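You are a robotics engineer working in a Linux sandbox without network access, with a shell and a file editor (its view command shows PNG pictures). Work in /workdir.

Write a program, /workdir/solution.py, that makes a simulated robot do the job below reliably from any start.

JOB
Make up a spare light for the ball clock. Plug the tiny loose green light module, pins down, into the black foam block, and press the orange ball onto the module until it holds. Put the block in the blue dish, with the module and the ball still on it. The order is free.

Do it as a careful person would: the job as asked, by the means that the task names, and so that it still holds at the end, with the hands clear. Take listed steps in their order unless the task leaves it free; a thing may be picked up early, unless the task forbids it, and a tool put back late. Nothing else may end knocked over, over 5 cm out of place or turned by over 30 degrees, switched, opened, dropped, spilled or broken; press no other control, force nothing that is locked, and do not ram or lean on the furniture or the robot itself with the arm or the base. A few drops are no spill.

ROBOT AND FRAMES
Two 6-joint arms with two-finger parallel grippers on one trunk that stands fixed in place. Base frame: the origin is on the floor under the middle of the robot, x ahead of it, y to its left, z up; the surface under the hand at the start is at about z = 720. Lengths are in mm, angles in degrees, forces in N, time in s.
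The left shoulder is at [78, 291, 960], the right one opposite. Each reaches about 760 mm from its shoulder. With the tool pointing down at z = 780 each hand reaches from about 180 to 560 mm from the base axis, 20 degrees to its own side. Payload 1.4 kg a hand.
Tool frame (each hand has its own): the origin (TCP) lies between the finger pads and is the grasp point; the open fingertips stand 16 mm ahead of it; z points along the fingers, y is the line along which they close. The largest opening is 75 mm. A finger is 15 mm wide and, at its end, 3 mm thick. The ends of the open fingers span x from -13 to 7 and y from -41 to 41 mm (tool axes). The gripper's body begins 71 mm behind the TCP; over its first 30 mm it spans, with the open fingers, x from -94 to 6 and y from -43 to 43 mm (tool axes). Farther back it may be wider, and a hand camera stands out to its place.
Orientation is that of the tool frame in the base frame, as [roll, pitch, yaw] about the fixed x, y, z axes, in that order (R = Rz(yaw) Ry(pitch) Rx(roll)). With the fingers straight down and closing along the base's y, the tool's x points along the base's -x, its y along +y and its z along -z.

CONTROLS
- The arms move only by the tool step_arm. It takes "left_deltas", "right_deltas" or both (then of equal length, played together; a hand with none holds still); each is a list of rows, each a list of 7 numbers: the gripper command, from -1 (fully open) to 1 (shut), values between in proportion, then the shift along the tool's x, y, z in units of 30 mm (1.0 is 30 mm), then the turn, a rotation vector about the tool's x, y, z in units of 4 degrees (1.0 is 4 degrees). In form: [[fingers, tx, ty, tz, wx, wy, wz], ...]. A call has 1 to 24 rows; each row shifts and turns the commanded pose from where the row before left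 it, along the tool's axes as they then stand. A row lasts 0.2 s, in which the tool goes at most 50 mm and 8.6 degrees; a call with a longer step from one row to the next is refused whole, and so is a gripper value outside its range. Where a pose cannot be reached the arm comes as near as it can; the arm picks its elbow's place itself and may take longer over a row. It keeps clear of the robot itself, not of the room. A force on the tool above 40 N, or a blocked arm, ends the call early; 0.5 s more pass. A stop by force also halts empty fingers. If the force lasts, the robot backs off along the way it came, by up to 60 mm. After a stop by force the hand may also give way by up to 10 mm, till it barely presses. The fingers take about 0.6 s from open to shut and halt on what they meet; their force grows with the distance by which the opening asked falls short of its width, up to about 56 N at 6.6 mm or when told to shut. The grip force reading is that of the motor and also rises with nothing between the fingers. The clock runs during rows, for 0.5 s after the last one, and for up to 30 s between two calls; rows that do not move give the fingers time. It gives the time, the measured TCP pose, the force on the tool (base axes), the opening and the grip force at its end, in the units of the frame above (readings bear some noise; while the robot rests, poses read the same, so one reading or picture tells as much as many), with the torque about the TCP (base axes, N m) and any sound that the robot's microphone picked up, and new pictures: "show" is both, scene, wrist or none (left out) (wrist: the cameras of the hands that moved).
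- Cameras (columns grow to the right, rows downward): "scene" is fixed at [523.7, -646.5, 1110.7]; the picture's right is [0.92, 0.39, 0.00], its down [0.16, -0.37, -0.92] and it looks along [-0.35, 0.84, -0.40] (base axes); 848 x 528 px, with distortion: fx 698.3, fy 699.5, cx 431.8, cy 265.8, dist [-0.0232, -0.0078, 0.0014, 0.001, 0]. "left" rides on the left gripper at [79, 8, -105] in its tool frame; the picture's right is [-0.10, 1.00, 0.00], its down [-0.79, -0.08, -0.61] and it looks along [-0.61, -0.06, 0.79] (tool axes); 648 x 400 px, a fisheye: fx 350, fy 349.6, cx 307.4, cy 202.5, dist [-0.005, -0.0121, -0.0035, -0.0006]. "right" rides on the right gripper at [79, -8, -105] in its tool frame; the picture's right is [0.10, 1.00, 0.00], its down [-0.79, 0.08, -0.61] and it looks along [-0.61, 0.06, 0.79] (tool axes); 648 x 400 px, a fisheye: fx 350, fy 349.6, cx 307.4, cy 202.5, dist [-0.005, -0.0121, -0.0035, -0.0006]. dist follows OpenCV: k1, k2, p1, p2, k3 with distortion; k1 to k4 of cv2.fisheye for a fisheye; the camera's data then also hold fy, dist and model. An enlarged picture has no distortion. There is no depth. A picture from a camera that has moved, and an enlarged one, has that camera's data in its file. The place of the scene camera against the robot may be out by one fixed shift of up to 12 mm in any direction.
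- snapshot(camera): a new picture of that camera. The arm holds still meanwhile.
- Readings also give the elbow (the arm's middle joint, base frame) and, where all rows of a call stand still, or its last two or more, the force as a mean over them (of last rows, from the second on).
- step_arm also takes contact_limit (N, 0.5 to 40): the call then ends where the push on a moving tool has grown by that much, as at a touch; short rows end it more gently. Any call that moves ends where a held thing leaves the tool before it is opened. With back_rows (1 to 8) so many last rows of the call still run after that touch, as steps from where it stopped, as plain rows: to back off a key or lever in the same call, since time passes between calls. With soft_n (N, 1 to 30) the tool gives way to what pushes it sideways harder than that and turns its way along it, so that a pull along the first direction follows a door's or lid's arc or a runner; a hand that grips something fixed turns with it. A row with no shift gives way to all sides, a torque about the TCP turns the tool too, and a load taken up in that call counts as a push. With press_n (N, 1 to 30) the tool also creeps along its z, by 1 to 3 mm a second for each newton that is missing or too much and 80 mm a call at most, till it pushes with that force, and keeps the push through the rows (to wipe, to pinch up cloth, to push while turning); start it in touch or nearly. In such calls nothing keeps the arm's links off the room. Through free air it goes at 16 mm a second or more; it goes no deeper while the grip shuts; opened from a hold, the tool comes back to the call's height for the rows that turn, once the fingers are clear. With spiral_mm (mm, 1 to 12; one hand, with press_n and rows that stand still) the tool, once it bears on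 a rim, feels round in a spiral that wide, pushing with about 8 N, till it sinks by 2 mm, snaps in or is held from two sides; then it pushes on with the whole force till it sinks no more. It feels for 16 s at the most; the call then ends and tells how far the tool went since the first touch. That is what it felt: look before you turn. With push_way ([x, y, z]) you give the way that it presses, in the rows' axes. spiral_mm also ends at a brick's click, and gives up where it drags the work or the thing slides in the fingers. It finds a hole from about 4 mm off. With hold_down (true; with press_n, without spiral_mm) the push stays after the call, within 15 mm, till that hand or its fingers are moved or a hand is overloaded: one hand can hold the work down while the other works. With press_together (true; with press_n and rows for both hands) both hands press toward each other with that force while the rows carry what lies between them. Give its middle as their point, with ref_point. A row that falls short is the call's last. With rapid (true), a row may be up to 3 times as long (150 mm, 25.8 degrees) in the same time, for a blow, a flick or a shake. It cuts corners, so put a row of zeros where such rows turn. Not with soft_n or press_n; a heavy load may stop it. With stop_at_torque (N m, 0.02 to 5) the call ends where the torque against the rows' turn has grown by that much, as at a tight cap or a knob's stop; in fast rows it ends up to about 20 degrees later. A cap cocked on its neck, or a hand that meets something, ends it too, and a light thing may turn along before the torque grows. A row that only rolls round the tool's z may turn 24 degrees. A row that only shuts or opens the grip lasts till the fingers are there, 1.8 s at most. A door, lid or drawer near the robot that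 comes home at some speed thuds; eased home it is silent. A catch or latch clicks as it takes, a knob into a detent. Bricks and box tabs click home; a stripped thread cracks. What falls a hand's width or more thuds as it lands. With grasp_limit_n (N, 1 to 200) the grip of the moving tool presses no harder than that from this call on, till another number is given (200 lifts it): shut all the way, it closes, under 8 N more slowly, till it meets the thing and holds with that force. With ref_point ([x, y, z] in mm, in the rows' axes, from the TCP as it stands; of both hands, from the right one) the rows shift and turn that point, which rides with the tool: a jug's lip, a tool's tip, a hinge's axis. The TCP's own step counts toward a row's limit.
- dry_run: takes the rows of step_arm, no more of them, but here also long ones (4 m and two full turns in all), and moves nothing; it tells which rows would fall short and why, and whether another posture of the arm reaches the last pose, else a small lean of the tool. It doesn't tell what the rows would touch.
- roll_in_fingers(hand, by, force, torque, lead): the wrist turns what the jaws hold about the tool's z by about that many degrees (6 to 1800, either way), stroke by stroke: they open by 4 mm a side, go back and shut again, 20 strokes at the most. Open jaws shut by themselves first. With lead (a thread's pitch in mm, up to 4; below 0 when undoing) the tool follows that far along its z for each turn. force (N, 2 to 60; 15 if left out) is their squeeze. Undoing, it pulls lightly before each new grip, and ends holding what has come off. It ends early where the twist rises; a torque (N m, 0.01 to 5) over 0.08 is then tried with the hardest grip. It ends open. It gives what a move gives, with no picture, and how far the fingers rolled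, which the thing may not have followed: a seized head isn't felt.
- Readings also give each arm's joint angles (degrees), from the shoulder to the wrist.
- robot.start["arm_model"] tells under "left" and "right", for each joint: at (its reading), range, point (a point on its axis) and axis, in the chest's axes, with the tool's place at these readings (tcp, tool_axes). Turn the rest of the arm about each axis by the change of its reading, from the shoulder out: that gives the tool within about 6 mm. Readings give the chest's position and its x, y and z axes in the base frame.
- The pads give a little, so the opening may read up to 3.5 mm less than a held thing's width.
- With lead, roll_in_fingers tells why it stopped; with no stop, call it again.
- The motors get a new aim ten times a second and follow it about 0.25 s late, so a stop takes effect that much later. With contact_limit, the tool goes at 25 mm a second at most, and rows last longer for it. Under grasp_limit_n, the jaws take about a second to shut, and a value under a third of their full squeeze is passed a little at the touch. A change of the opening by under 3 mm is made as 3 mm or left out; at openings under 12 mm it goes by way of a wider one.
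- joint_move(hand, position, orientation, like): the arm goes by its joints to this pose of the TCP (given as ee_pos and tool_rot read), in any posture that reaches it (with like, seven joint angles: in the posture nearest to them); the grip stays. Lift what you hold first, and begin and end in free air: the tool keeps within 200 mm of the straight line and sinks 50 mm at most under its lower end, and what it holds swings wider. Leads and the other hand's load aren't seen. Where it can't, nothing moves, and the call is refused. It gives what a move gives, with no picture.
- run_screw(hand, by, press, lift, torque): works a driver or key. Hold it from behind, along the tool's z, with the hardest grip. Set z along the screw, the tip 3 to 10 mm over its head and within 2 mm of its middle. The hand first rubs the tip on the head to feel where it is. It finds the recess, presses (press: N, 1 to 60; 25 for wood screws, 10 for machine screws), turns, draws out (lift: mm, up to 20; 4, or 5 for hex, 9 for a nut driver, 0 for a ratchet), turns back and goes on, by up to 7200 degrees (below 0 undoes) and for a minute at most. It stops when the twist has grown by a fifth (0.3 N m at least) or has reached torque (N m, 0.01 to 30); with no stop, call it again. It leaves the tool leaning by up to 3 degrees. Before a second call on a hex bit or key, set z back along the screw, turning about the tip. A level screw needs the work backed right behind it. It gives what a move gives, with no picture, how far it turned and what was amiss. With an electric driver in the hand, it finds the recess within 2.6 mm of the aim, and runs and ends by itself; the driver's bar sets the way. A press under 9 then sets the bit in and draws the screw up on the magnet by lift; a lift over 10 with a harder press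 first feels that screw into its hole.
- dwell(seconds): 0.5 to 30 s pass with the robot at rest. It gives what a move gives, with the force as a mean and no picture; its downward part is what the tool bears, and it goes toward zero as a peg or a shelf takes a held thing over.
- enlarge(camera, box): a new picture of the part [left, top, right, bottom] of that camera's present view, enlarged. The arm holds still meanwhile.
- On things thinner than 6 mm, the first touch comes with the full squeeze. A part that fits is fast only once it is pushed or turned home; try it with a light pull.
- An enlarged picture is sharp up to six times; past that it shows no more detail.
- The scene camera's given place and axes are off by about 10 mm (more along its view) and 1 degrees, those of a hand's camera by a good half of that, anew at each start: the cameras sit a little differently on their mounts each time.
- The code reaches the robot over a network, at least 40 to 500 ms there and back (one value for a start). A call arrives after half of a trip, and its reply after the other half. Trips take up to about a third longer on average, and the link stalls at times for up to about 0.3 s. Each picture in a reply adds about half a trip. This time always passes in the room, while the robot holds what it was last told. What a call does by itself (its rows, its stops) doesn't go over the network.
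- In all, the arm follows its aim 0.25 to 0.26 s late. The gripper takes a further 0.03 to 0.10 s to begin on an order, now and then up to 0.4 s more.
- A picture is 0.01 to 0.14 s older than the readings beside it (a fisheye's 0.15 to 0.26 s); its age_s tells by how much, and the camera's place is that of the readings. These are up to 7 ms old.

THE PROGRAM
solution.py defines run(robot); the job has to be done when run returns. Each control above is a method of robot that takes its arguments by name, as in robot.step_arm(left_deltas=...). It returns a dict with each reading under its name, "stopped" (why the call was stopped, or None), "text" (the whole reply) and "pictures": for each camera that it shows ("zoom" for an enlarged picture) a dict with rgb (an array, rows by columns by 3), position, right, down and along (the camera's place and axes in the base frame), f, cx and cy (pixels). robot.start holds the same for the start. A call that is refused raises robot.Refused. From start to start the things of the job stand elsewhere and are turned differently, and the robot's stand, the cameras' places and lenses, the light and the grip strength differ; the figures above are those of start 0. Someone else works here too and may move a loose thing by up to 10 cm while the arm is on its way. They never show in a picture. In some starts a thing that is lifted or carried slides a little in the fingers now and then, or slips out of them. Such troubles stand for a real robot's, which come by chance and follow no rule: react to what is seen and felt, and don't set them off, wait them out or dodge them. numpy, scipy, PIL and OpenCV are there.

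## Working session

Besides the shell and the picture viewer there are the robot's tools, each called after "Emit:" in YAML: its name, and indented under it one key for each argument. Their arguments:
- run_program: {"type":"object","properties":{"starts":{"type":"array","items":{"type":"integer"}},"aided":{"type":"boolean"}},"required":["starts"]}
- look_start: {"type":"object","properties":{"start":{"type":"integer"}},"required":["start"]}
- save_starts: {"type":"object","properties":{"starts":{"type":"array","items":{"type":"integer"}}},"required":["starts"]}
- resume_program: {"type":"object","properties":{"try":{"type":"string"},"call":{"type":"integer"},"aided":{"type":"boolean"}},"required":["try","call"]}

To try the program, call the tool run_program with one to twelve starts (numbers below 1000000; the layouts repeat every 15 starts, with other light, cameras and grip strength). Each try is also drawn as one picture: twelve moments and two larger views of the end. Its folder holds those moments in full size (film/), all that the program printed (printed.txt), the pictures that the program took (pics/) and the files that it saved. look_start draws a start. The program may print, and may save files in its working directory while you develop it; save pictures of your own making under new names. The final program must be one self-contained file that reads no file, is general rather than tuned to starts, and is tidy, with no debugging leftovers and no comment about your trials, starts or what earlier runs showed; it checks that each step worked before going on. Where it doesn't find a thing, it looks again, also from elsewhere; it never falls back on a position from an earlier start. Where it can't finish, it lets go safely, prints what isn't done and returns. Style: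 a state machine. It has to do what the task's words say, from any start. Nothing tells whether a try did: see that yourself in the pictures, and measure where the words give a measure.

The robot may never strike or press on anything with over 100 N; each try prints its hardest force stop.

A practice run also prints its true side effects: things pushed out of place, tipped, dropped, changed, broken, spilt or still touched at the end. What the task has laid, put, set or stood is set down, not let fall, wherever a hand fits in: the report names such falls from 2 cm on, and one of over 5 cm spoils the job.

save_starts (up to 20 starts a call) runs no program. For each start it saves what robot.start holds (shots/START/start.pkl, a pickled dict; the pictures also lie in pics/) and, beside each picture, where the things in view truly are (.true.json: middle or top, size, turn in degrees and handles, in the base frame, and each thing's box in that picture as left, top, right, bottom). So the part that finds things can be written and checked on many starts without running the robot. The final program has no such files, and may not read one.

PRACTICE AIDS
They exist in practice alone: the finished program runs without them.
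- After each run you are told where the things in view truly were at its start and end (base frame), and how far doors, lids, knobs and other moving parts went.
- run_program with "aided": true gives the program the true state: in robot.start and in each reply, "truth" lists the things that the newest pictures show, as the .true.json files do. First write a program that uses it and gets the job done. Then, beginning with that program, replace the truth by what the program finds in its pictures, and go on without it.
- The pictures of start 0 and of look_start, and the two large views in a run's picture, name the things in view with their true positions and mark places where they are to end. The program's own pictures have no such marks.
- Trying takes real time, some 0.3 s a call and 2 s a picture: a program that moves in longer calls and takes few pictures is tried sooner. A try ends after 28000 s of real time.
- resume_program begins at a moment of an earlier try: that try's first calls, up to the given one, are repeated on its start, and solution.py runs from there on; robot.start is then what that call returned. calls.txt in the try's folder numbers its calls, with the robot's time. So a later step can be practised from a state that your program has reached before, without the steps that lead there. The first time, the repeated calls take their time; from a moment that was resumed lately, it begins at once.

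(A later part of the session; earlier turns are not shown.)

```bash
cd /workdir && ls && wc -l src/*.py && cat build.sh && cat src/a_head.py
```

```text
__pycache__
build.sh
dev
exp.sh
pics
runs
shots
solution.py
src
src_v0
src_v1
src_v2
src_v3
start0
trace.txt
  138 src/a_head.py
  307 src/b_vision.py
  188 src/c_hand.py
  503 src/d_job.py
 1136 total
#!/bin/bash
cd /workdir
if [ "$1" = final ]; then
  cat src/a_head.py src/b_vision.py src/c_hand.py src/d_job.py | grep -v -E '^\s*(NOTE|TRACE|DEBUG)\(' > solution.py
else
  cat src/a_head.py dev/dbg.py src/b_vision.py src/c_hand.py src/d_job.py dev/tail.py > solution.py
fi
python -m py_compile solution.py && wc -l solution.py
"""Make up a spare clock light: module into the foam block, ball onto the module, block into the dish.

The joint readings are some millimetres and degrees off, so each fine move is steered by the hand
camera: it is calibrated on the fingertips, and the known outline of each part is fitted to its
pictures. Lengths are in mm, angles in degrees, forces in N.
"""
from contextlib import suppress
from dataclasses import dataclass, replace
from enum import Enum, auto
from itertools import product
from typing import Callable

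import cv2
import numpy as np
from scipy.optimize import least_squares
from scipy.spatial.transform import Rotation

UP = np.array([0.0, 0.0, 1.0])
BENCH_Z = 720.0
BENCH_X, BENCH_Y = (150, 700), (-420, 420)

FOAM_SIZE, FOAM_ROUNDING = np.array([50.0, 40.0, 8.0]), 1.6
BOARD_SIZE = np.array([31.0, 20.0, 3.1])
RING_PLACE, RING_RADIUS, RING_HOLE = (12.8, 7.3), 2.04, 1.12
COLLAR_RADIUS, COLLAR_HEIGHT = 4.05, 2.4
BALL_RADIUS = 20.0
DISH_SIZE, DISH_FLOOR = np.array([94.0, 94.0, 22.0]), 2.0

IDLE_JOINT = 2
JOINT_SLACK = np.array([0.2, 0.7, 0.15, 0.0, 0.1, 0.0])
JOINT_STIFFNESS = np.array([1.4, 1.4, 1.4, 0.35, 0.2, 0.2])

# Where the left hand looks over the bench, and where it waits: x, y, z, heading, slant. The right one mirrors it.
LOOKOUTS = ((290, 180, 980, -20, 15), (380, 240, 950, -55, 20), (300, 150, 950, 0, 5), (250, 220, 940, -30, 0))
ASIDE = (215, 330, 950, -15, 0)
MOST_LEAN = 10.0
CLEARANCE = 14.0
TIP_GAP = 0.4
PULL_HEIGHT = 18.0
DEEP_HOLD = 2.5
NEAR_REACH, EASY_REACH = 340.0, 430.0
ELBOW_ROOM = 310.0
FIRST_PUSH, MOST_PUSH = 6.0, 11.0
PATIENCE = 8
MOST_SETBACKS = 12
# The dips and twists that work the ball onto the module.
WIGGLE = ([(4, 0)] + [(8, twist) for twist in (0, 8, 16, 8, 0, -8, -16, -8) * 2]
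          + [(8, 0), (6, 4), (4, -4), (2, 4), (0, -4), (-2, 4), (0, 0)])

FULL_OPENING = 75.0
# A finger's outline as its hand camera sees it: tool axes, with y counted from the pad.
FINGER = np.array([[7.2, 18.7, -40.0], [6.9, 7.1, -11.8], [6.4, 2.6, 16.0],
                   [6.3, 0.0, 16.0], [-4.8, 0.0, 16.0], [-24.6, 0.0, -8.0]])


# ---------------------------------------------------------------- geometry

def length(vector):
    return float(np.linalg.norm(vector))


def unit(vectors):
    return vectors / (np.linalg.norm(vectors, axis=-1, keepdims=True) + 1e-12)


def turn(rotation_vector):
    return Rotation.from_rotvec(rotation_vector, degrees=True).as_matrix()


def turn_vector(matrix):
    return Rotation.from_matrix(matrix).as_rotvec(degrees=True)


def turn_onto(start, end):
    """The shortest turn that takes one direction onto another."""
    axis = np.cross(start, end)
    return turn(unit(axis) * np.degrees(np.arctan2(length(axis), np.dot(start, end))))


def wrap(angle, period=360.0):
    return (angle + period / 2) % period - period / 2


def bearing(vector):
    return float(np.degrees(np.arctan2(vector[1], vector[0])))


def apart(points, other):
    return np.linalg.norm((points - other)[..., :2], axis=-1)


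def off_track(point, start, end):
    """How far a point lies beside the straight way from start to end."""
    way = (end - start) * [1, 1, 0]
    return apart(start + np.clip((point - start) @ way / (way @ way + 1e-9), 0, 1) * way, point)


def ramp(values, zero, one):
    return np.clip((values - zero) / (one - zero), 0, 1)


def lattice(*spans):
    """All points of a grid about zero; each span is (half width, step)."""
    lines = [np.arange(-half, half + 1e-6, step) for half, step in spans]
    return np.stack(np.meshgrid(*lines), -1).reshape(-1, len(spans))


class Pose:
    """A place and its axes (columns). Called on points, it takes them out of its own frame."""

    def __init__(self, at, axes=None):
        self.at = np.array(at, float)
        self.axes = np.eye(3) if axes is None else axes

    def __call__(self, points):
        return np.asarray(points, float) @ self.axes.T + self.at

    def __matmul__(self, other):
        return Pose(self(other.at), self.axes @ other.axes)

    def inverse(self):
        return Pose(-self.at @ self.axes, self.axes.T)

    def moved(self, shift, rotation_vector=(0, 0, 0)):
        return Pose(self.at + shift, turn(rotation_vector) @ self.axes)

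    def turned(self, rotation, pivot):
        return Pose(pivot + rotation @ (self.at - pivot), rotation @ self.axes)

    @property
    def yaw(self):
        return bearing(self.axes[:, 0])

    @property
    def tilt(self):
        return float(np.degrees(np.arccos(np.clip(self.axes[2, 2], -1, 1))))
```

```bash
cd /workdir && cat src/b_vision.py
```

```text
# ---------------------------------------------------------------- outlines
# An outline is an array of short segments that run clockwise round a thing as the camera sees it.

def line(start, end, count, trim=0.1):
    share = np.linspace(trim, 1 - trim, count + 1)[:, None]
    points = np.asarray(start) * (1 - share) + np.asarray(end) * share
    return np.stack([points[:-1], points[1:]], 1)


def circle(middle, radius, count, facing=UP):
    angle = np.linspace(0, -2 * np.pi, count + 1)
    points = radius / np.cos(np.pi / count) * np.column_stack([np.cos(angle), np.sin(angle), 0 * angle])
    points = points @ turn_onto(UP, facing).T + middle
    return np.stack([points[:-1], points[1:]], 1)


def box_outline(size, eye, rounding=0.0, trim=0.08):
    """A box with rounded edges and its origin in the middle of its top."""
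    core = size - 2 * rounding
    corners = np.array([[1, 1, 0], [1, -1, 0], [-1, -1, 0], [-1, 1, 0], [1, 1, 0]]) * core / 2
    ring, sides = [], []
    for start, end in zip(corners[:-1], corners[1:]):
        drop = (rounding + core[2] * (np.dot(eye - start, start + end) > 0)) * UP
        ring += [start - drop, end - drop]
    for start, end in zip(ring, ring[1:] + ring[:1]):
        upright = start[2] != end[2]
        if length(end - start) > 0 and (rounding or not upright):
            offset = rounding * unit(np.cross(eye - start, end - start))
            sides.append(line(start + offset, end + offset, 4 if upright else 14, trim))
    return np.concatenate(sides)


def foam_outline(eye):
    return box_outline(FOAM_SIZE, eye, FOAM_ROUNDING, 0.04)


def board_outline(eye):
    return box_outline(BOARD_SIZE * [1, 1, 0], eye)


def dish_outline(eye):
    return box_outline(DISH_SIZE * [1, 1, 0.8], eye, trim=0.2)


def marks_outline(eye):
    """The module's white marks: four rings round its holes and the far side of the lamp's collar."""
    parts = []
    for signs in ((1, 1), (1, -1), (-1, -1), (-1, 1)):
        middle = np.append(np.multiply(signs, RING_PLACE), 0)
        parts += [circle(middle, RING_RADIUS, 16), circle(middle, RING_HOLE, 8)[:, ::-1]]
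    collar = circle(COLLAR_HEIGHT * UP, COLLAR_RADIUS, 32)
    return np.concatenate(parts + [collar[collar[:, 0, :2] @ eye[:2] < 0]])


def ball_outline(eye, squash=1.0):
    """A ball, squashed along its y to that share of its width."""
    radii = BALL_RADIUS * np.array([1, squash, 1])
    share = 1 / length(eye / radii) ** 2
    return circle(eye / radii * share, np.sqrt(1 - share), 72, unit(eye / radii)) * radii


def fingers_outline(opening):
    parts = []
    for side in (1, -1):
        corners = ((FINGER + [0, opening / 2, 0]) * [1, side, 1])[::-side]
        for start, end in zip(corners[:-1], corners[1:]):
            parts.append(line(start, end, 2 + int(length(end - start) / 3), 0.12))
    return np.concatenate(parts)


@dataclass(frozen=True)
class Thing:
    name: str
    height: float                # of its origin over what it lies on
    radius: float
    symmetry: float              # the turn after which it looks the same
    likeness: Callable           # 0 to 1, from redness, blueness and brightness against the bench's
    outline: Callable
    sharp_outline: Callable
    contrast: tuple              # weights of log red, green and blue that are high inside it; none: any change counts
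    grain: float                 # the size of the sharp outline's finest detail
    tilt_slack: float = 2.0
    least_support: float = 0.6   # the share of the sharp outline that has to lie on edges


def foam_likeness(red, blue, bright):
    return ramp(red, -0.15, -0.3) * ramp(red, -0.85, -0.7) * ramp(blue, 0.1, 0.25) * ramp(bright, 0.4, 0.1)


def module_likeness(red, blue, bright):
    green_or_white = np.maximum(ramp(red + blue, -0.15, -0.3), ramp(bright, -0.1, 0.2))
    return ramp(red, -0.18, -0.33) * ramp(blue, 0.6, 0.45) * green_or_white


def ball_likeness(red, blue, bright):
    return ramp(red - blue, 0.15, 0.35) * ramp(red, -0.1, 0.05)


def dish_likeness(red, blue, bright):
    return ramp(red, -0.2, -0.45) * ramp(blue, 0.2, 0.45)


FOAM = Thing("foam block", FOAM_SIZE[2], 32, 180, foam_likeness, foam_outline, foam_outline, (-1, 0, 0.85), 1.0,
             least_support=0.75)
MODULE = Thing("light module", BOARD_SIZE[2], 19, 180, module_likeness, board_outline, marks_outline, (0.5, 0, 0.5), 0.4,
               tilt_slack=5.0)
BALL = Thing("ball", BALL_RADIUS, 22, 10, ball_likeness, ball_outline, ball_outline, (), 0.4, tilt_slack=0.01)
DISH = Thing("dish", DISH_SIZE[2], 62, 90, dish_likeness, dish_outline, dish_outline, (-1, 0, 0.7), 1.0)


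# ---------------------------------------------------------------- vision

class View:
    """One picture with its camera's model and pose."""

    def __init__(self, picture, pose=None):
        self.rgb = np.asarray(picture["rgb"])
        self.log = np.log(cv2.GaussianBlur(self.rgb.astype(np.float32), (0, 0), 0.8) + 10)
        self.pose = pose or Pose(picture["position"],
                                 np.column_stack([picture[axis] for axis in ("right", "down", "along")]))
        self.focal = np.array([picture["f"], picture.get("fy", picture["f"])])
        self.middle = np.array([picture["cx"], picture["cy"]])
        self.fisheye, self.dist = picture.get("model") == "fisheye", picture.get("dist")
        self.clear = np.ones(self.rgb.shape[:2], np.float32)

    def project(self, points):
        local = (np.asarray(points, float) - self.pose.at) @ self.pose.axes
        xy = local[..., :2] / np.maximum(local[..., 2:], 1.0)
        square = np.sum(xy * xy, axis=-1, keepdims=True) + 1e-12
        if self.fisheye:
            angle = np.arctan(np.sqrt(square))
            xy = xy / np.sqrt(square) * angle * np.polyval([*self.dist[::-1], 1], angle ** 2)
        elif self.dist is not None:
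            xy = xy * np.polyval([self.dist[4], self.dist[1], self.dist[0], 1], np.minimum(square, 1.5))
        return xy * self.focal + self.middle

    def ray_to(self, point):
        return unit(point - self.pose.at)

    def at_height(self, point, height):
        """Put a measured point at its known height, trusting its distance more than its direction."""
        ray = self.ray_to(point)
        way = UP - 0.9 * ray[2] * ray
        return point + way * (height - point[2]) / way[2]

    def scale_at(self, point):
        return self.focal[0] / length(point - self.pose.at)

    def contour(self, outline, pose):
        return pose(outline(pose.inverse()(self.pose.at))[:, 0])

    def hide(self, points, margin=1.5):
        """Rule out the part of the picture that this polygon covers."""
        corners = [self.project(points).round().astype(np.int32)]
        cv2.fillPoly(self.clear, corners, 0)
        cv2.polylines(self.clear, corners, True, 0, 1 + int(2 * margin * self.scale_at(points.mean(0))))

    def shows(self, pixels):
        return sample(self.clear, pixels, cv2.BORDER_CONSTANT) > 0.99

    def shade(self, contrast):
        return self.log @ np.float32(contrast) if contrast else 3 * (self.log - cv2.GaussianBlur(self.log, (0, 0), 4))

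    def tints(self):
        """Redness, blueness and brightness of each pixel against the bench's own."""
        tints = self.log @ np.float32([[1, 0, 1 / 3], [-1, -1, 1 / 3], [0, 1, 1 / 3]])
        points = bench_grid(0, 10)
        pixels = self.project(points)
        bench = sample(tints, pixels)[self.shows(pixels)]
        bench = bench[bench[:, 0] >= np.percentile(bench[:, 0], 30)]
        return np.moveaxis(tints - np.median(bench, 0), -1, 0)


def sample(image, pixels, border=cv2.BORDER_REPLICATE):
    grid = np.float32(pixels if pixels.ndim == 3 else pixels[None])
    values = cv2.remap(image, grid, None, cv2.INTER_LINEAR, borderMode=border)
    return values if pixels.ndim == 3 else values[0]


def fall_of(image, inside, outside):
    return np.linalg.norm(inside - outside, axis=-1) if image.ndim == 3 else inside - outside


def bench_grid(height, step):
    y, x = np.meshgrid(np.arange(*BENCH_Y, step), np.arange(*BENCH_X, step))
    return np.stack([x, y, np.full(x.shape, BENCH_Z + height)], -1)


def outward(ends):
    return unit((ends[:, 1] - ends[:, 0])[:, ::-1] * [1, -1])


def search(view, image, outline, guess, shifts, yaws, gap, cap=1.0):
    """Try an outline at many poses; gives the one where the image falls most from inside to outside."""
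    best = (guess, -np.inf)
    for yaw in yaws:
        pose = guess.moved(0, yaw * UP)
        segments = pose(outline(pose.inverse()(view.pose.at))[::2])
        step = outward(view.project(segments)) * max(1.5, gap * view.scale_at(pose.at))
        pixels = view.project(segments.mean(1) + shifts[:, None])
        fall = np.clip(fall_of(image, sample(image, pixels - step), sample(image, pixels + step)) / cap, -1, 1)
        shown = view.shows(pixels)
        scores = (fall * shown).sum(1) / np.maximum(shown.sum(1), 0.8 * shown.sum(1).max() + 1)
        if scores.max() > best[1]:
            best = (pose.moved(shifts[scores.argmax()]), float(scores.max()))
    return best


def find_edges(view, image, segments, reach):
    """For each segment, the steepest fall of the image within so many pixels across it."""
    ends = view.project(segments)
    middle, normal = ends.mean(1), outward(ends)
    steps = np.arange(-reach - 1.5, reach + 1.6, 0.5)
    across = middle[:, None] + steps[:, None] * normal[:, None]
    along = (ends[:, 1] - ends[:, 0])[:, None]
    profile = np.mean([sample(image, across + share * along) for share in np.linspace(-0.4, 0.4, 7)], 0)
    fall, steps = fall_of(image, profile[:, :-4], profile[:, 4:]), steps[2:-2]
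    peak = 1 + np.argmax((fall * (1 - 0.3 * (steps / reach) ** 2))[:, 1:-1], 1)
    before, top, after = (fall[np.arange(len(peak)), peak + k] for k in (-1, 0, 1))
    offset = steps[peak] + np.clip(0.25 * (after - before) / np.maximum(2 * top - before - after, 1e-6), -1, 1)
    shown = view.shows(middle)
    return middle + offset[:, None] * normal, normal, shown, shown & (top > 0.04)


def fit(view, image, outline, guess, slack, reaches):
    """Pull an outline onto the image's edges; `slack` is the guess's doubt in shift and turn.

    Gives the pose and the share of the outline that lies on an edge."""
    change, scale = np.zeros(6), view.scale_at(guess.at)
    for reach in reaches:
        pose = guess.moved(change[:3], change[3:])
        segments = outline(pose.inverse()(view.pose.at))
        reach = max(2.0, reach * scale)
        edges, normal, shown, found = find_edges(view, image, pose(segments), reach)

        def misses(x):
            return np.sum((view.project(guess.moved(x[:3], x[3:])(segments.mean(1))) - edges) * normal, 1)

        def residuals(x):
            miss = misses(x)[found] / (reach / 5)
            return np.append(np.sign(miss) * np.sqrt(np.log1p(miss ** 2)), 2 * x / slack)

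        change = least_squares(residuals, change, x_scale=slack, diff_step=None, max_nfev=25).x
    on_edge = found & (np.abs(misses(change)) < max(1.5, 0.2 * scale))
    return guess.moved(change[:3], change[3:]), on_edge.sum() / max(shown.sum(), 0.35 * len(shown))


def spot(view, thing, near=None, base=0.0):
    """Look for a thing in a wide picture by its colour and outline.

    Gives a score and the likely poses for each patch that may be the thing, the best first."""
    likeness = np.float32(thing.likeness(*view.tints()))
    points = bench_grid(base + thing.height, 2)
    pixels = view.project(points)
    plan = sample(likeness, pixels) * view.shows(pixels)
    blob = cv2.GaussianBlur(plan, (0, 0), thing.radius / 5) - cv2.GaussianBlur(plan, (0, 0), thing.radius / 2)
    peaks = (blob > 0.12) & (blob == cv2.dilate(blob, np.ones((15, 15))))
    if near is not None:
        peaks &= apart(points, near) < 150
    step, slack, hits = thing.radius / 16, np.array([9, 9, 9, thing.tilt_slack / 2, thing.tilt_slack / 2, 9]), []
    for point in points[peaks][np.argsort(-blob[peaks])[:5]]:
        shifts = lattice((6 * step, step), (6 * step, step), (12, 12)) @ [[1, 0, 0], [0, 1, 0], view.ray_to(point)]
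        poses = [search(view, likeness, thing.outline, Pose(point), shifts, np.arange(0, thing.symmetry, 10), 2.5 * step)[0]]
        if thing is FOAM:
            poses.append(search(view, likeness, thing.outline, Pose(point), shifts, [poses[0].yaw + 90], 2.5 * step)[0])
        poses = [fit(view, likeness, thing.outline, pose, slack, (3 * step, step))[0] for pose in poses]
        _, score = search(view, likeness, thing.outline, poses[0], np.zeros((1, 3)), [0], 2.5 * step)
        shown = view.shows(view.project(view.contour(thing.outline, poses[0]))).mean()
        hits.append((score * min(1.0, 0.2 + shown), poses))
    return sorted((hit for hit in hits if hit[0] > 0.5), key=lambda hit: -hit[0])


def measure(view, thing, guesses):
    """Fit a thing's sharp outline in an enlarged picture; gives its pose, or None."""
    image, outline, grain = view.shade(thing.contrast), thing.sharp_outline, thing.grain
    shifts = lattice((18 * grain, grain), (18 * grain, grain), (12, 4)) @ turn_onto(UP, -view.ray_to(guesses[0].at)).T
    yaws = np.arange(-9, 10, 3) if thing.symmetry > 10 else [0]
    starts = [search(view, image, outline, guess, shifts, yaws, 1.1 * grain, 0.5)[0] for guess in guesses] + guesses
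    slack = np.array([9, 9, 9, thing.tilt_slack, thing.tilt_slack, 9 if len(yaws) > 1 else thing.tilt_slack])
    fits = [fit(view, image, outline, start, slack, grain * np.array([1.8, 1.2, 0.7, 0.45])) for start in starts]
    pose, support = max(fits, key=lambda result: result[1])
    DEBUG(view, thing, outline, pose, support)
    return pose if support > thing.least_support else None


class Camera:
    def __init__(self, robot, name):
        self.robot, self.name = robot, name

    def view_of(self, picture):
        return View(picture)

    def snapshot(self):
        return self.view_of(self.robot.snapshot(camera=self.name)["pictures"][self.name])

    def enlargement(self, point, radius):
        wide = self.view_of(self.robot.start["pictures"][self.name])
        size = np.array(wide.rgb.shape[1::-1])
        half = np.clip(radius * wide.scale_at(point), 45, 190)
        middle = np.clip(wide.project(point), half, size - half)
        box = [int(edge) for edge in (*(middle - half), *(middle + half))]
        return self.robot.enlarge(camera=self.name, box=box)["pictures"]["zoom"]

    def zoom(self, point, radius):
        return self.view_of(self.enlargement(point, radius))
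```

```bash
cd /workdir && cat src/c_hand.py
```

```text
# ---------------------------------------------------------------- arms

class Setback(Exception):
    """A step did not work out."""


def pointing(heading, slant=0.0):
    """Tool axes with the fingers down, slanted toward the heading, and closing across it."""
    return turn(heading * UP) @ turn([0, 180 - slant, 0])


class Hand(Camera):
    """One arm with its gripper and camera."""

    def __init__(self, robot, name):
        super().__init__(robot, name)
        self.reply = robot.start
        self.model = robot.start["arm_model"][name]
        self.shoulder = np.add(self.model["point"][0], robot.start["chest position"])
        self.droop = np.eye(3)
        self.command = self.read_pose
        self.eye = self.pose.inverse() @ View(robot.start["pictures"][name]).pose
        self.calibrated = False
        self.grip = 0.0

    def reading(self, name):
        return np.array(self.reply[f"{self.name}_{name}"], float)

    @property
    def read_pose(self):
        return Pose(self.reading("ee_pos"), Rotation.from_euler("xyz", self.reading("tool_rot"), degrees=True).as_matrix())

    @property
    def pose(self):
        return self.corrected(self.read_pose)

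    @property
    def opening(self):
        return float(self.reading("width"))

    def lean(self, point):
        """How the tool truly leans against its readings when it is at this point."""
        swing = turn(self.facing(point) * UP)
        return swing @ self.droop @ swing.T

    def corrected(self, pose):
        return Pose(pose.at, self.lean(pose.at) @ pose.axes)

    def level(self, flat):
        """Take a thing that lies flat as a spirit level; gives its pose as seen after that."""
        fix, at = turn_onto(flat.axes[:, 2], UP), self.pose.at
        swing = turn(self.facing(at) * UP)
        self.droop = swing.T @ fix @ swing @ self.droop
        return flat.turned(fix, at)

    def facing(self, point):
        return bearing(point - self.shoulder)

    def distance(self, points):
        return np.linalg.norm((points - self.shoulder)[..., :2], axis=-1)

    def heading(self, pose):
        ahead = self.facing(pose.at)
        return ahead + wrap(bearing(pose.axes[:, 1]) - 90 - ahead)

    def heading_for(self, pose, period):
        """The easiest of the headings that line up with a thing; in a close call, the present one."""
        easiest = self.facing(pose.at) + 0.15 * (self.heading(self.pose) - self.facing(self.pose.at))
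        return easiest + wrap(pose.yaw - easiest, period)

    def bent(self, change):
        """The tool's shift and turn when the joints turn by so much from where they are."""
        model, tools = self.model, []
        for angles in self.reading("joint angles") + np.outer([0, 1], np.insert(change, IDLE_JOINT, 0)):
            link = Pose([0, 0, 0])
            for point, axis, angle in zip(model["point"], model["axis"], angles - model["at"]):
                link = link @ Pose([0, 0, 0]).turned(turn(np.multiply(axis, angle)), point)
            tools.append(link @ Pose(model["tcp"]))
        return np.append(tools[1].at - tools[0].at, turn_vector(tools[1].axes @ tools[0].axes.T))

    def jacobian(self):
        return np.array([self.bent(change) for change in np.eye(6) / 100]) * 100

    def give(self, push):
        """How far each joint gives under a push straight down."""
        return -push * np.degrees(self.jacobian()[:, 2]) / 1000 / JOINT_STIFFNESS

    def rows(self, path):
        """The rows that lead the command through these poses, and where they leave it."""
        rows, command = [], self.command
        for pose in path:
            step = command.inverse() @ Pose(pose.at, self.lean(pose.at).T @ pose.axes)
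            rows.append([self.grip, *map(float, step.at / 30), *map(float, turn_vector(step.axes) / 4)])
            command = command @ Pose(step.at, turn(turn_vector(step.axes)))
        return {f"{self.name}_deltas": rows}, command

    def reaches(self, path):
        return f"{self.name} hand would fall short" not in self.robot.dry_run(**self.rows(path)[0])

    def follow(self, path, **options):
        for first in range(0, len(path), 24):
            if not self.reaches(path[first:first + 24]):
                raise Setback(f"a pose is out of the {self.name} hand's reach")
            rows, command = self.rows(path[first:first + 24])
            self.reply = self.robot.step_arm(**rows, **options)
            self.command = self.read_pose if self.reply["stopped"] else command
            TRACE(self, rows, options)
            if self.reply["stopped"]:
                raise Setback(self.reply["stopped"])

    def move(self, target, speed=120.0):
        start = self.corrected(self.command)
        swing = self.heading(target) - self.heading(start)
        rest = turn_vector(start.axes.T @ turn(-swing * UP) @ target.axes)
        count = int(np.ceil(max(length(target.at - start.at) / (0.2 * speed), np.hypot(swing, length(rest)) / 6, 1)))
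        self.follow([Pose(start.at + share * (target.at - start.at), turn(share * swing * UP) @ start.axes @ turn(share * rest))
                     for share in np.arange(1, count + 1) / count] + [target])

    def nudge(self, target, push=0.0, speed=30.0):
        """Go to a near pose, leading each joint by its slack and by what the push bends it."""
        pose, give = self.pose, self.give(push)
        way = np.linalg.solve(self.jacobian().T, np.append(target.at - pose.at, turn_vector(target.axes @ pose.axes.T)))
        lead = np.clip(5 * (way + give), -JOINT_SLACK, JOINT_SLACK) + give
        self.move(target.moved(*np.split(self.bent(way + lead) - self.bent(way), 2)), speed)

    def settle(self, target, across, in_height):
        """Nudge the tool until it is within these distances of the target, or five times."""
        aim = target
        for _ in range(5):
            self.nudge(aim)
            miss = target.at - self.pose.at
            if length(miss[:2]) < across and abs(miss[2]) < in_height:
                return
            aim = aim.moved(0.3 * miss)

    def push_along(self, path, push):
        lead = self.bent(self.give(push)).reshape(2, 3)
        self.follow([path[0].moved(*lead / 2)] + [pose.moved(*lead) for pose in path[1:]])

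    def back_off(self, distance):
        self.nudge(self.pose @ Pose([0, 0, -distance]), speed=60)

    def park(self, lookout):
        """Go to a lookout; the joint move there ties the command to a known pose again."""
        x, y, z, heading, slant = lookout
        side = np.sign(self.shoulder[1])
        pose = Pose([x, side * y, z], pointing(side * heading, slant))
        if length(pose.at - self.command.at) < 1:
            return
        with suppress(Setback):
            self.move(self.corrected(pose), 180)
        angles = Rotation.from_matrix(pose.axes).as_euler("xyz", degrees=True)
        self.reply = self.robot.joint_move(hand=self.name, position=pose.at.tolist(), orientation=angles.tolist(),
                                           like=self.reading("joint angles").tolist())
        self.command = pose
        TRACE(self, {0: []}, {})

    def stand(self, rows, **options):
        self.follow([self.corrected(self.command)] * rows, **options)

    def open_to(self, opening):
        self.grip = float(np.clip(1 - 2 * opening / FULL_OPENING, -1, 1))
        self.stand(3)

    def shut(self, force):
        self.grip = 1.0
        self.stand(5, grasp_limit_n=force)

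    def view_of(self, picture):
        view, tool = View(picture, self.pose @ self.eye), self.pose
        finger = np.vstack([[8, 30, -65], FINGER, [-60, 0, -33], [-60, 30, -70]]) + [0, self.opening / 2, 0]
        for side in (1, -1):
            view.hide(tool(finger * [1, side, 1]), 0.7)
        view.hide(tool([[-38, -80, -38], [-38, 0, -38], [-38, 80, -38], [-38, 80, -110], [-38, -80, -110]]))
        return view

    def calibrate(self):
        """Find where the camera sits on the hand from where it sees the fingers."""
        view = View(self.enlargement(self.pose([0, 0, -5]), 48), self.pose @ self.eye)
        image, fingers = view.shade((-0.5, -0.3, -0.2)), fingers_outline(self.opening)
        shifts = lattice((20, 1.25), (20, 1.25), (20, 4)) @ view.pose.axes.T
        tool, _ = search(view, image, lambda eye: fingers, self.pose, shifts, [0], 1.4, 0.3)
        tool, support = fit(view, image, lambda eye: fingers, tool, np.array([9, 9, 9, 1, 1, 1]), (2.5, 1.5, 0.8, 0.5))
        NOTE("calibrated", self.name, support, (tool.inverse() @ view.pose).at)
        if support > 0.6:
            self.eye, self.calibrated = tool.inverse() @ view.pose, True
```

```bash
cd /workdir && sed -n 1,260p src/d_job.py
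```

```text
# ---------------------------------------------------------------- handling

@dataclass(frozen=True)
class Grasp:
    hold: tuple      # the thing's origin in the tool frame
    period: float    # the turn after which the same grasp serves again
    opening: float
    force: float
    width: float     # a smaller opening means that the thing is not held


GRASPS = {FOAM: Grasp((0, 0, 9), 90, 68, 7, 28),
          MODULE: Grasp((0, 0, 13.3), 180, 31, 15, 17),
          BALL: Grasp((-3, 0, 4), 1, 58, 7, 28)}
PARTS = (FOAM, MODULE, BALL)


class Workbench:
    """What is known about the things, and the ways of looking at, carrying and joining them."""

    def __init__(self, robot):
        self.robot = robot
        self.hands = [Hand(robot, "left"), Hand(robot, "right")]
        self.cameras = [*self.hands, Camera(robot, "scene")]
        self.hand = self.hands[0]
        self.places = {}        # where each thing was last seen at rest
        self.stack = [FOAM]     # the parts that hold together, from the bottom up
        self.skew = 0.0         # how the module is turned on the block
        self.held = None        # the thing between the fingers
        self.hold = None        # its pose in the tool frame
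        self.pickup = None      # the tool's readings where it was taken

    def base(self, thing):
        """How high over the bench a thing rests."""
        return sum(part.height for part in self.stack[:self.stack.index(thing)]) if thing in self.stack else 0.0

    def summit(self, thing):
        """How high over the bench a thing reaches, with all that is on it."""
        top = self.stack[-1] if thing in self.stack else thing
        return self.base(top) + top.height + {MODULE: 5, BALL: BALL_RADIUS}.get(top, 0)

    def landmark(self, thing):
        """What a thing is found by: joined parts by the block, until the ball hides that."""
        if thing in self.stack:
            return BALL if BALL in self.stack else FOAM
        return thing

    def landmarks(self):
        return [thing for thing in (*PARTS, DISH) if thing is self.landmark(thing)]

    def remember(self, thing, pose):
        """Note where a thing is, and with it the parts that it is joined to."""
        foot = pose.moved(-(self.base(thing) + thing.height) * UP)
        for part in self.stack if thing in self.stack else [thing]:
            self.places[part] = foot.moved((self.base(part) + part.height) * UP)

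    # ---- looking

    def shows_module(self, thing):
        return thing is MODULE or (thing is FOAM and self.stack[-1] is MODULE)

    def close_look(self, thing, guesses, camera):
        """Measure a thing in an enlarged picture; a module on the block has the last word on the block's pose."""
        view = self.past_load(camera.zoom(guesses[0].at, thing.radius + 8))
        pose, seat = measure(view, thing, guesses), Pose(MODULE.height * UP, turn(self.skew * UP))
        if pose and thing is FOAM and self.shows_module(thing):
            module = measure(view, MODULE, [pose @ seat])
            return module and module @ seat.inverse()
        return pose

    def locate(self, things, near=None):
        """Find things roughly with any camera, making sure of each by a close look; gives those not found."""
        views = {camera: self.past_load(camera.snapshot()) for camera in self.cameras}
        missing = []
        for thing in things:
            hits = [(score + 0.1 * np.log(view.scale_at(poses[0].at)), poses, camera) for camera, view in views.items()
                    for score, poses in spot(view, thing, near, self.base(thing))]
            NOTE("locate", thing.name, [(camera.name[0], poses[0].at[:2], round(float(score), 2)) for score, poses, camera in hits])
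            for _, guesses, camera in sorted(hits, key=lambda hit: -hit[0])[:4]:
                pose = self.close_look(thing, guesses, camera)
                if pose:
                    at = views[camera].at_height(pose.at, BENCH_Z + self.base(thing) + thing.height)
                    self.remember(thing, Pose(at, turn(pose.yaw * UP)))
                    NOTE("found", thing.name, camera.name, at)
                    break
            else:
                missing.append(thing)
        return missing

    def sight(self, thing):
        """Look at a thing with the working hand's camera; gives how far it is from where it was thought to be."""
        hand, thing = self.hand, self.landmark(thing)
        guess = self.places[thing]
        hits = spot(self.past_load(hand.snapshot()), thing, guess.at, guess.at[2] - thing.height - BENCH_Z)
        pose = (hits and self.close_look(thing, hits[0][1], hand)) or self.close_look(thing, [guess], hand)
        if pose is None:
            if self.locate([thing], guess.at):
                raise Setback(f"the {thing.name} is no longer in sight")
            return np.inf
        self.remember(thing, hand.level(pose) if self.shows_module(thing) and pose.tilt < MOST_LEAN else pose)
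        return apart(pose.at, guess.at)

    def held_outline(self, eye):
        if self.held is BALL:
            return ball_outline(eye, min(1.0, (self.hand.opening + 0.6) / (2 * BALL_RADIUS)))
        return self.held.sharp_outline(eye)

    def past_load(self, view):
        """The view with what the hand carries ruled out."""
        if self.held:
            view.hide(view.contour(self.held.outline, self.hand.pose @ self.hold))
        return view

    def gripping(self):
        return self.held is not None and self.hand.opening > GRASPS[self.held].width

    def check_hold(self, view=None):
        """Make sure that the thing is still between the fingers, and measure how it sits there."""
        hand, pose = self.hand, self.hand.pose @ self.hold
        if not self.gripping():
            raise Setback(f"the {self.held.name} is not between the fingers")
        if self.held is not FOAM:
            pose = measure(view or hand.zoom(pose.at, 30), replace(self.held, sharp_outline=self.held_outline), [pose])
            if pose is None:
                raise Setback(f"the {self.held.name} has shifted in the fingers")
            self.hold = hand.pose.inverse() @ pose
            NOTE("hold", self.hold.at, turn_vector(self.hold.axes))

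    # ---- carrying

    def grasp_pose(self, thing, slant, at=None):
        pose, grasp = self.places[thing], GRASPS[thing]
        heading = self.hand.heading_for(pose, grasp.period)
        at = pose.at if at is None else at
        axes = pointing(heading + self.hand.facing(at) - self.hand.facing(pose.at), slant)
        tool = Pose(at - axes @ grasp.hold, axes)
        return tool.moved(max(0.0, at[2] - thing.height + TIP_GAP - tool(FINGER)[:, 2].min()) * UP)

    def least_slant(self, thing, goal):
        """The most upright grasp that leaves the arm some room, both where the thing is and at its goal."""
        hand, at = self.hand, self.places[thing].at
        for room, slant in product((30, 10, 0), sorted(range(-25, 46, 5), key=abs)):
            path = [self.grasp_pose(thing, slant) @ Pose([0, 0, -90])]
            for end, margin in (at, room), (np.append(goal[:2], at[2]), room * (1.6 if thing is BALL else 1)):
                pose, ahead = self.grasp_pose(thing, slant, end), turn(hand.facing(end) * UP)[:, 0]
                path += [pose.moved(margin * ahead + 40 * UP), pose.moved(-margin * ahead)]
            if hand.reaches(path):
                return slant
        raise Setback(f"the {thing.name} is out of reach")

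    def choose_hand(self, thing, goal):
        ends = np.array([self.places[thing].at, goal])
        self.hand, other = sorted(self.hands, key=lambda hand: np.sum(hand.distance(ends) ** 4))
        try:
            self.least_slant(thing, goal)
        except Setback:
            self.hand, other = other, self.hand
        other.park(ASIDE)

    def close_in(self, thing, goal):
        """Bring the open fingers round a thing, looking at it on the way; false if it was not where it seemed."""
        hand = self.hand
        for gap, tolerance in ((90, 50), (45, 12)):
            slant = self.least_slant(thing, goal)
            NOTE("slant", slant)
            hand.move(self.grasp_pose(thing, slant) @ Pose([0, 0, -gap]))
            if self.sight(thing) > tolerance:
                return False
        hand.open_to(GRASPS[thing].opening)
        hand.settle(self.grasp_pose(thing, slant) @ Pose([0, 0, -10 - thing.height]), 2, 3)
        if self.sight(thing) > 7:
            return False
        hand.settle(self.grasp_pose(thing, slant) @ Pose([0, 0, -5]), 1.5, 3)
        hand.settle(self.grasp_pose(thing, slant), 2.5, 0.8 if thing is MODULE else 2)
        return True

    def pick(self, thing, goal):
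        self.choose_hand(thing, goal)
        hand = self.hand
        for _ in range(5):
            if self.close_in(thing, goal):
                break
            hand.back_off(max(0.0, self.places[thing].at[2] + 80 - hand.pose.at[2]))
        else:
            raise Setback(f"the hand cannot get to the {thing.name}")
        hand.shut(GRASPS[thing].force)
        self.held, self.pickup = thing, hand.read_pose
        axes = {FOAM: self.places[FOAM].axes, MODULE: turn(hand.heading(hand.pose) * UP), BALL: hand.pose.axes}[thing]
        self.hold = hand.pose.inverse() @ Pose(self.places[thing].at, axes)
        self.check_hold()

    def carrying_to(self, point):
        """The tool's pose that has the held thing at this point, as upright as it was taken."""
        hand = self.hand
        swing = hand.facing(point) - hand.facing(self.pickup(self.hold.at))
        axes = hand.lean(point) @ turn(swing * UP) @ self.pickup.axes
        return Pose(point - axes @ self.hold.at, axes)

    def carry(self, goal):
        """Take the held thing to over a point, just high enough to clear what is in the way."""
        hand, start = self.hand, self.hand.pose(self.hold.at)
        tops = [self.summit(thing) for thing in self.landmarks() if thing is not self.landmark(self.held)
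                and off_track(self.places[thing].at, start, goal) < thing.radius + 55]
        height = self.places[self.held].at[2] + max(tops, default=0) + CLEARANCE
        if start[2] < height - 8:
            hand.nudge(hand.pose.moved((height - start[2]) * UP))
        hand.move(self.carrying_to(np.append(goal[:2], height)), 70)

    def bring_to(self, target):
        """Carry the held thing to beside its target, where it does not hide it, and look at that."""
        hand = self.hand
        for ahead, other_side in (15, False), (15, False), (35, False), (15, True), (35, False):
            at = self.places[target].at + (self.base(self.held) + self.held.height) * UP
            across = turn(hand.heading(self.carrying_to(at)) * UP)
            stops = [at + across @ [ahead, side * (target.radius + 30), 0] for side in (1, -1)]
            stops.sort(key=lambda stop: apart(stop, hand.pose.at), reverse=other_side)
            self.carry(next((stop for stop in stops if hand.reaches([self.carrying_to(stop + CLEARANCE * UP)])), at))
            self.check_hold()
            if self.sight(target) < 45:
                return self.carry(self.places[target].at)
        raise Setback(f"the {target.name} is not where it seemed to be")

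    def set_down(self, tool):
        """Lower the held thing to this pose and on until it is borne, then let go of it."""
        hand = self.hand
        hand.settle(tool.moved(8 * UP), 2.5, 4)
        for depth in range(0, 21, 3):
            hand.nudge(tool.moved(-depth * UP), 0.5)
            if hand.pose.at[2] > tool.at[2] - depth + 2.5:
                break
        self.let_go()

    def let_go(self):
        self.held = None
        self.hand.open_to(np.clip(self.hand.opening + 18, 38, 68))
        self.hand.back_off(70)

    def ball_in_dish(self):
        """Where the ball's middle is when the finished light stands in the dish."""
        return self.places[DISH].at + (DISH_FLOOR + self.base(BALL) + BALL.height - DISH.height) * UP

    def work_spot(self):
        """A free place for the foam block that the hands reach with ease; None if it had better stay."""
        at, loose = self.places[FOAM].at, PARTS[len(self.stack):]
        if apart(self.places[loose[0]].at, at) < FOAM_SIZE[1] / 2:
            return None
        spots = np.vstack([at, lattice((80, 10), (200, 10), (0, 1)) + [ELBOW_ROOM + 80, 0, at[2]]])
        cost = 0.1 * apart(spots, at) + 2 * np.maximum(ELBOW_ROOM - spots[:, 0], 0)
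        for part, weight in zip(loose, (1, 0.6)):
            hand = min(self.hands, key=lambda hand: hand.distance(self.places[part].at))
            fetch, distance = hand.distance(self.places[part].at), hand.distance(spots)
            cost += 2 * np.maximum(NEAR_REACH - distance, 0)
            for reach in EASY_REACH, max(EASY_REACH, fetch - 40):
                cost += weight / 2 * np.abs(distance - np.clip(distance, min(fetch - 190, reach), reach))
        for thing in (*loose, DISH):
            cost += 4 * np.maximum(thing.radius + 70 - apart(spots, self.places[thing].at), 0)
        NOTE("spot", at, cost[0], spots[cost.argmin()], cost.min())
        return spots[cost.argmin()] if cost.min() < cost[0] - 35 else None

    # ---- joining
```

```bash
cd /workdir && sed -n 260,510p src/d_job.py
```

```text
    # ---- joining

    def seat(self, foam):
        """Where the held part's origin is when it is home on the block."""
        return foam.at + (MODULE.height + BALL.height * (self.held is BALL)) * UP

    def gap_to(self, foam):
        return self.hand.pose(self.hold.at) - self.seat(foam)

    def over_seat(self, shift):
        """The tool's pose that has the held part so far from its seat."""
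        point = self.seat(self.places[FOAM]) + shift
        if self.held is BALL:
            return self.carrying_to(point)
        return Pose(point, turn(self.hand.heading_for(self.places[FOAM], 180) * UP)) @ self.hold.inverse()

    def foam_under_hand(self, guess, least_support):
        """Measure the held part and the foam block below it in one picture; gives the block's pose, or None."""
        view = self.hand.zoom((guess.at + self.hand.pose(self.hold.at)) / 2, 44)
        self.check_hold(view)
        foam = replace(FOAM, tilt_slack=0.4, least_support=least_support)
        return measure(self.past_load(view), foam, [Pose(guess.at, turn(guess.yaw * UP))])

    def compare(self):
        """Measure how far the held part is from its seat."""
        foam = self.foam_under_hand(self.places[FOAM], 0.65)
        if foam is None:
            raise Setback("the foam block is no longer under the hand")
        self.remember(FOAM, foam)
        NOTE("gap", self.gap_to(foam) @ turn(self.hand.facing(foam.at) * UP))
        return self.gap_to(foam)

    def lifts_foam(self):
        """Raise the held part, and see whether the block comes up with it."""
        hand, rest = self.hand, self.places[FOAM]
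        risen = min(self.gap_to(rest)[2], hand.pose.at[2] - self.pickup.at[2], PULL_HEIGHT)
        hand.nudge(hand.pose.moved((PULL_HEIGHT - risen) * UP))
        foam = self.foam_under_hand(rest.moved(self.gap_to(rest)), 0.45)
        NOTE("pull", foam and self.gap_to(foam))
        if foam and self.held is MODULE:
            self.skew = (hand.pose @ self.hold).yaw - foam.yaw
        return foam is not None and length(self.gap_to(foam) * [0.5, 0.5, 1]) < PULL_HEIGHT / 2

    def push_module_home(self, gap, push):
        self.hand.push_along([self.hand.pose] * 5, 1.5 * push)

    def work_ball_home(self, gap, push):
        """The hole fits the lamp's collar closely: dip its overhanging side beside the collar, draw that
        against the collar while twisting, and set the ball upright over it."""
        tool = self.carrying_to(self.hand.pose(self.hold.at))
        hole, over = tool(self.hold.at) - BALL_RADIUS * UP, unit(gap * [1, 1, 0])
        self.hand.push_along([tool.turned(turn(dip * np.cross(UP, over)) @ turn(twist * UP), hole).moved(-5 * over)
                              for dip, twist in WIGGLE], push)


# ---------------------------------------------------------------- state machine

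class State(Enum):
    SURVEY = auto()
    FETCH_FOAM = auto()
    PICK_PART = auto()
    BRING_PART = auto()
    PRESS_PART = auto()
    PULL_PART = auto()
    GRIP_HIGHER = auto()
    LEAVE_PART = auto()
    PICK_LIGHT = auto()
    PUT_IN_DISH = auto()
    CHECK = auto()
    RECOVER = auto()
    PUT_BACK = auto()
    DONE = auto()


class Job(Workbench):
    """Each state is the method of its name; it checks its own work and gives the next state.

    The module, and after it the ball, goes through the states from PICK_PART to LEAVE_PART."""

    def __init__(self, robot):
        super().__init__(robot)
        self.setbacks = 0
        self.patience = 0       # when it is used up, the part is put back, where it rights itself, and taken anew
        self.push = FIRST_PUSH
        self.trim = np.zeros(3)
        self.may_fetch = True

    def survey(self):
        missing = self.landmarks()
        for lookout in np.roll(LOOKOUTS, -(self.setbacks // 2), axis=0):
            for hand in sorted(self.hands, key=lambda hand: hand is not self.hand):
                hand.park(lookout)
                if not hand.calibrated:
                    hand.calibrate()
            missing = self.locate(missing)
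            if not missing and all(hand.calibrated for hand in self.hands):
                break
        if missing:
            raise Setback(f"the {missing[0].name} is nowhere in sight")
        if BALL in self.stack:
            return State.PICK_LIGHT
        return State.FETCH_FOAM if self.may_fetch and self.work_spot() is not None else State.PICK_PART

    def fetch_foam(self):
        spot = self.work_spot()
        self.pick(FOAM, spot)
        self.carry(spot)
        self.set_down(self.carrying_to(np.append(spot[:2], self.places[FOAM].at[2])))
        self.may_fetch = False
        return State.SURVEY

    def pick_part(self):
        self.may_fetch = True
        self.pick(PARTS[len(self.stack)], self.places[FOAM].at)
        self.patience = PATIENCE
        return State.BRING_PART

    def bring_part(self):
        if apart(self.hand.pose.at, self.places[FOAM].at) < 55 and self.lifts_foam():
            return State.LEAVE_PART
        self.bring_to(FOAM)
        self.hand.move(self.over_seat(22 * UP), 70)
        self.hand.settle(self.over_seat(14 * UP), 3, 4)
        self.compare()
        if self.held is BALL:
            self.hand.shut(40)
        self.trim = np.zeros(3)
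        return State.PRESS_PART

    def press_part(self):
        hover, play, push_home = (11, 2.2, self.work_ball_home) if self.held is BALL else (7, 1.5, self.push_module_home)
        for _ in range(3):
            self.hand.settle(self.over_seat(hover * UP), 1.5, 2)
            if length(self.compare()[:2]) < 2.5:
                break
        self.hand.nudge(self.over_seat(self.trim), 0.8)
        gap = self.compare()
        self.trim = np.clip(self.trim - 0.3 * gap * [1, 1, 0], -2, 2)
        self.patience -= 1
        if length(gap[:2]) < play:
            self.patience -= 3
            push_home(gap, self.push)
            self.push = min(self.push + 1, MOST_PUSH)
        return State.PULL_PART

    def pull_part(self):
        if self.lifts_foam():
            return State.LEAVE_PART
        if self.patience <= 0:
            raise Setback(f"the {self.held.name} does not go home")
        deep = self.held is MODULE and -self.hold.inverse()(FINGER)[:, 2].min() > DEEP_HOLD
        return State.GRIP_HIGHER if deep else State.PRESS_PART

    def grip_higher(self):
        """Fingertips that reach as far down as the pins keep the module off the foam: rest it there and take it anew."""
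        hand = self.hand
        hand.nudge(self.over_seat(0), 0.5)
        module = hand.pose @ self.hold
        hand.open_to(hand.opening + 8)
        hand.settle(hand.pose.moved(1.2 * UP), 2.5, 0.5)
        hand.shut(GRASPS[MODULE].force)
        self.hold = hand.pose.inverse() @ module
        self.check_hold()
        return State.PRESS_PART

    def leave_part(self):
        self.stack.append(self.held)
        self.push = FIRST_PUSH
        self.remember(FOAM, self.places[FOAM])
        self.set_down(self.over_seat(0))
        return State.SURVEY

    def pick_light(self):
        self.pick(BALL, self.places[DISH].at)
        self.hand.shut(20)
        return State.PUT_IN_DISH

    def put_in_dish(self):
        self.bring_to(DISH)
        dish = self.close_look(DISH, [self.places[DISH]], self.hand)
        if dish is None:
            raise Setback("the dish is no longer under the hand")
        self.places[DISH] = dish
        self.set_down(self.carrying_to(self.ball_in_dish()))
        return State.CHECK

    def check(self):
        """The ball's place tells whether it still sits on the other parts, and they on the dish's floor."""
        self.remember(BALL, Pose(self.ball_in_dish()))
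        for thing in DISH, BALL:
            if self.sight(thing) > 100:
                raise Setback(f"the {thing.name} cannot be made out")
        offset = self.places[BALL].at - self.ball_in_dish()
        NOTE("check", offset)
        if offset[2] < -6:
            self.stack.pop()
            raise Setback("the ball has come off")
        if length(offset[:2]) > 28 or offset[2] > 9:
            raise Setback("the block does not lie flat in the dish")
        self.hand.park(LOOKOUTS[0])
        return State.DONE

    def recover(self):
        """A part that is still in hand gets another try before it is put back."""
        self.hand.stand(10)
        self.patience -= 3
        return State.BRING_PART if self.patience > 0 and self.gripping() and self.held not in self.stack else State.PUT_BACK

    def put_back(self):
        """Set down what is still held where it came from, and get clear of the bench."""
        if self.gripping():
            self.carry(self.places[self.held].at)
            self.set_down(self.carrying_to(self.places[self.held].at))
        elif self.held or self.hand.pose.at[2] < BENCH_Z + 75:
            self.let_go()
        return State.SURVEY

    def give_up(self):
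        with suppress(Setback, self.robot.Refused):
            self.put_back()
        with suppress(Setback, self.robot.Refused):
            if self.held:
                height = self.hand.pose(self.hold.at)[2] - self.places[self.held].at[2]
                self.set_down(self.hand.pose.moved(-height * UP))
        steps = ("the module is not plugged into the foam block", "the ball is not on the module", "the block is not in the dish")
        print("Not done: " + "; ".join(steps[len(self.stack) - 1:]) + ".")

    def run(self):
        state = State.SURVEY
        while state is not State.DONE:
            try:
                NOTE("STATE", state.name)
                state = getattr(self, state.name.lower())()
            except (Setback, self.robot.Refused) as trouble:
                print(f"{state.name}: {trouble}")
                self.setbacks += 1
                if self.setbacks > MOST_SETBACKS:
                    return self.give_up()
                state = State.RECOVER
        print("The spare light stands in the dish.")


def run(robot):
    Job(robot).run()
```

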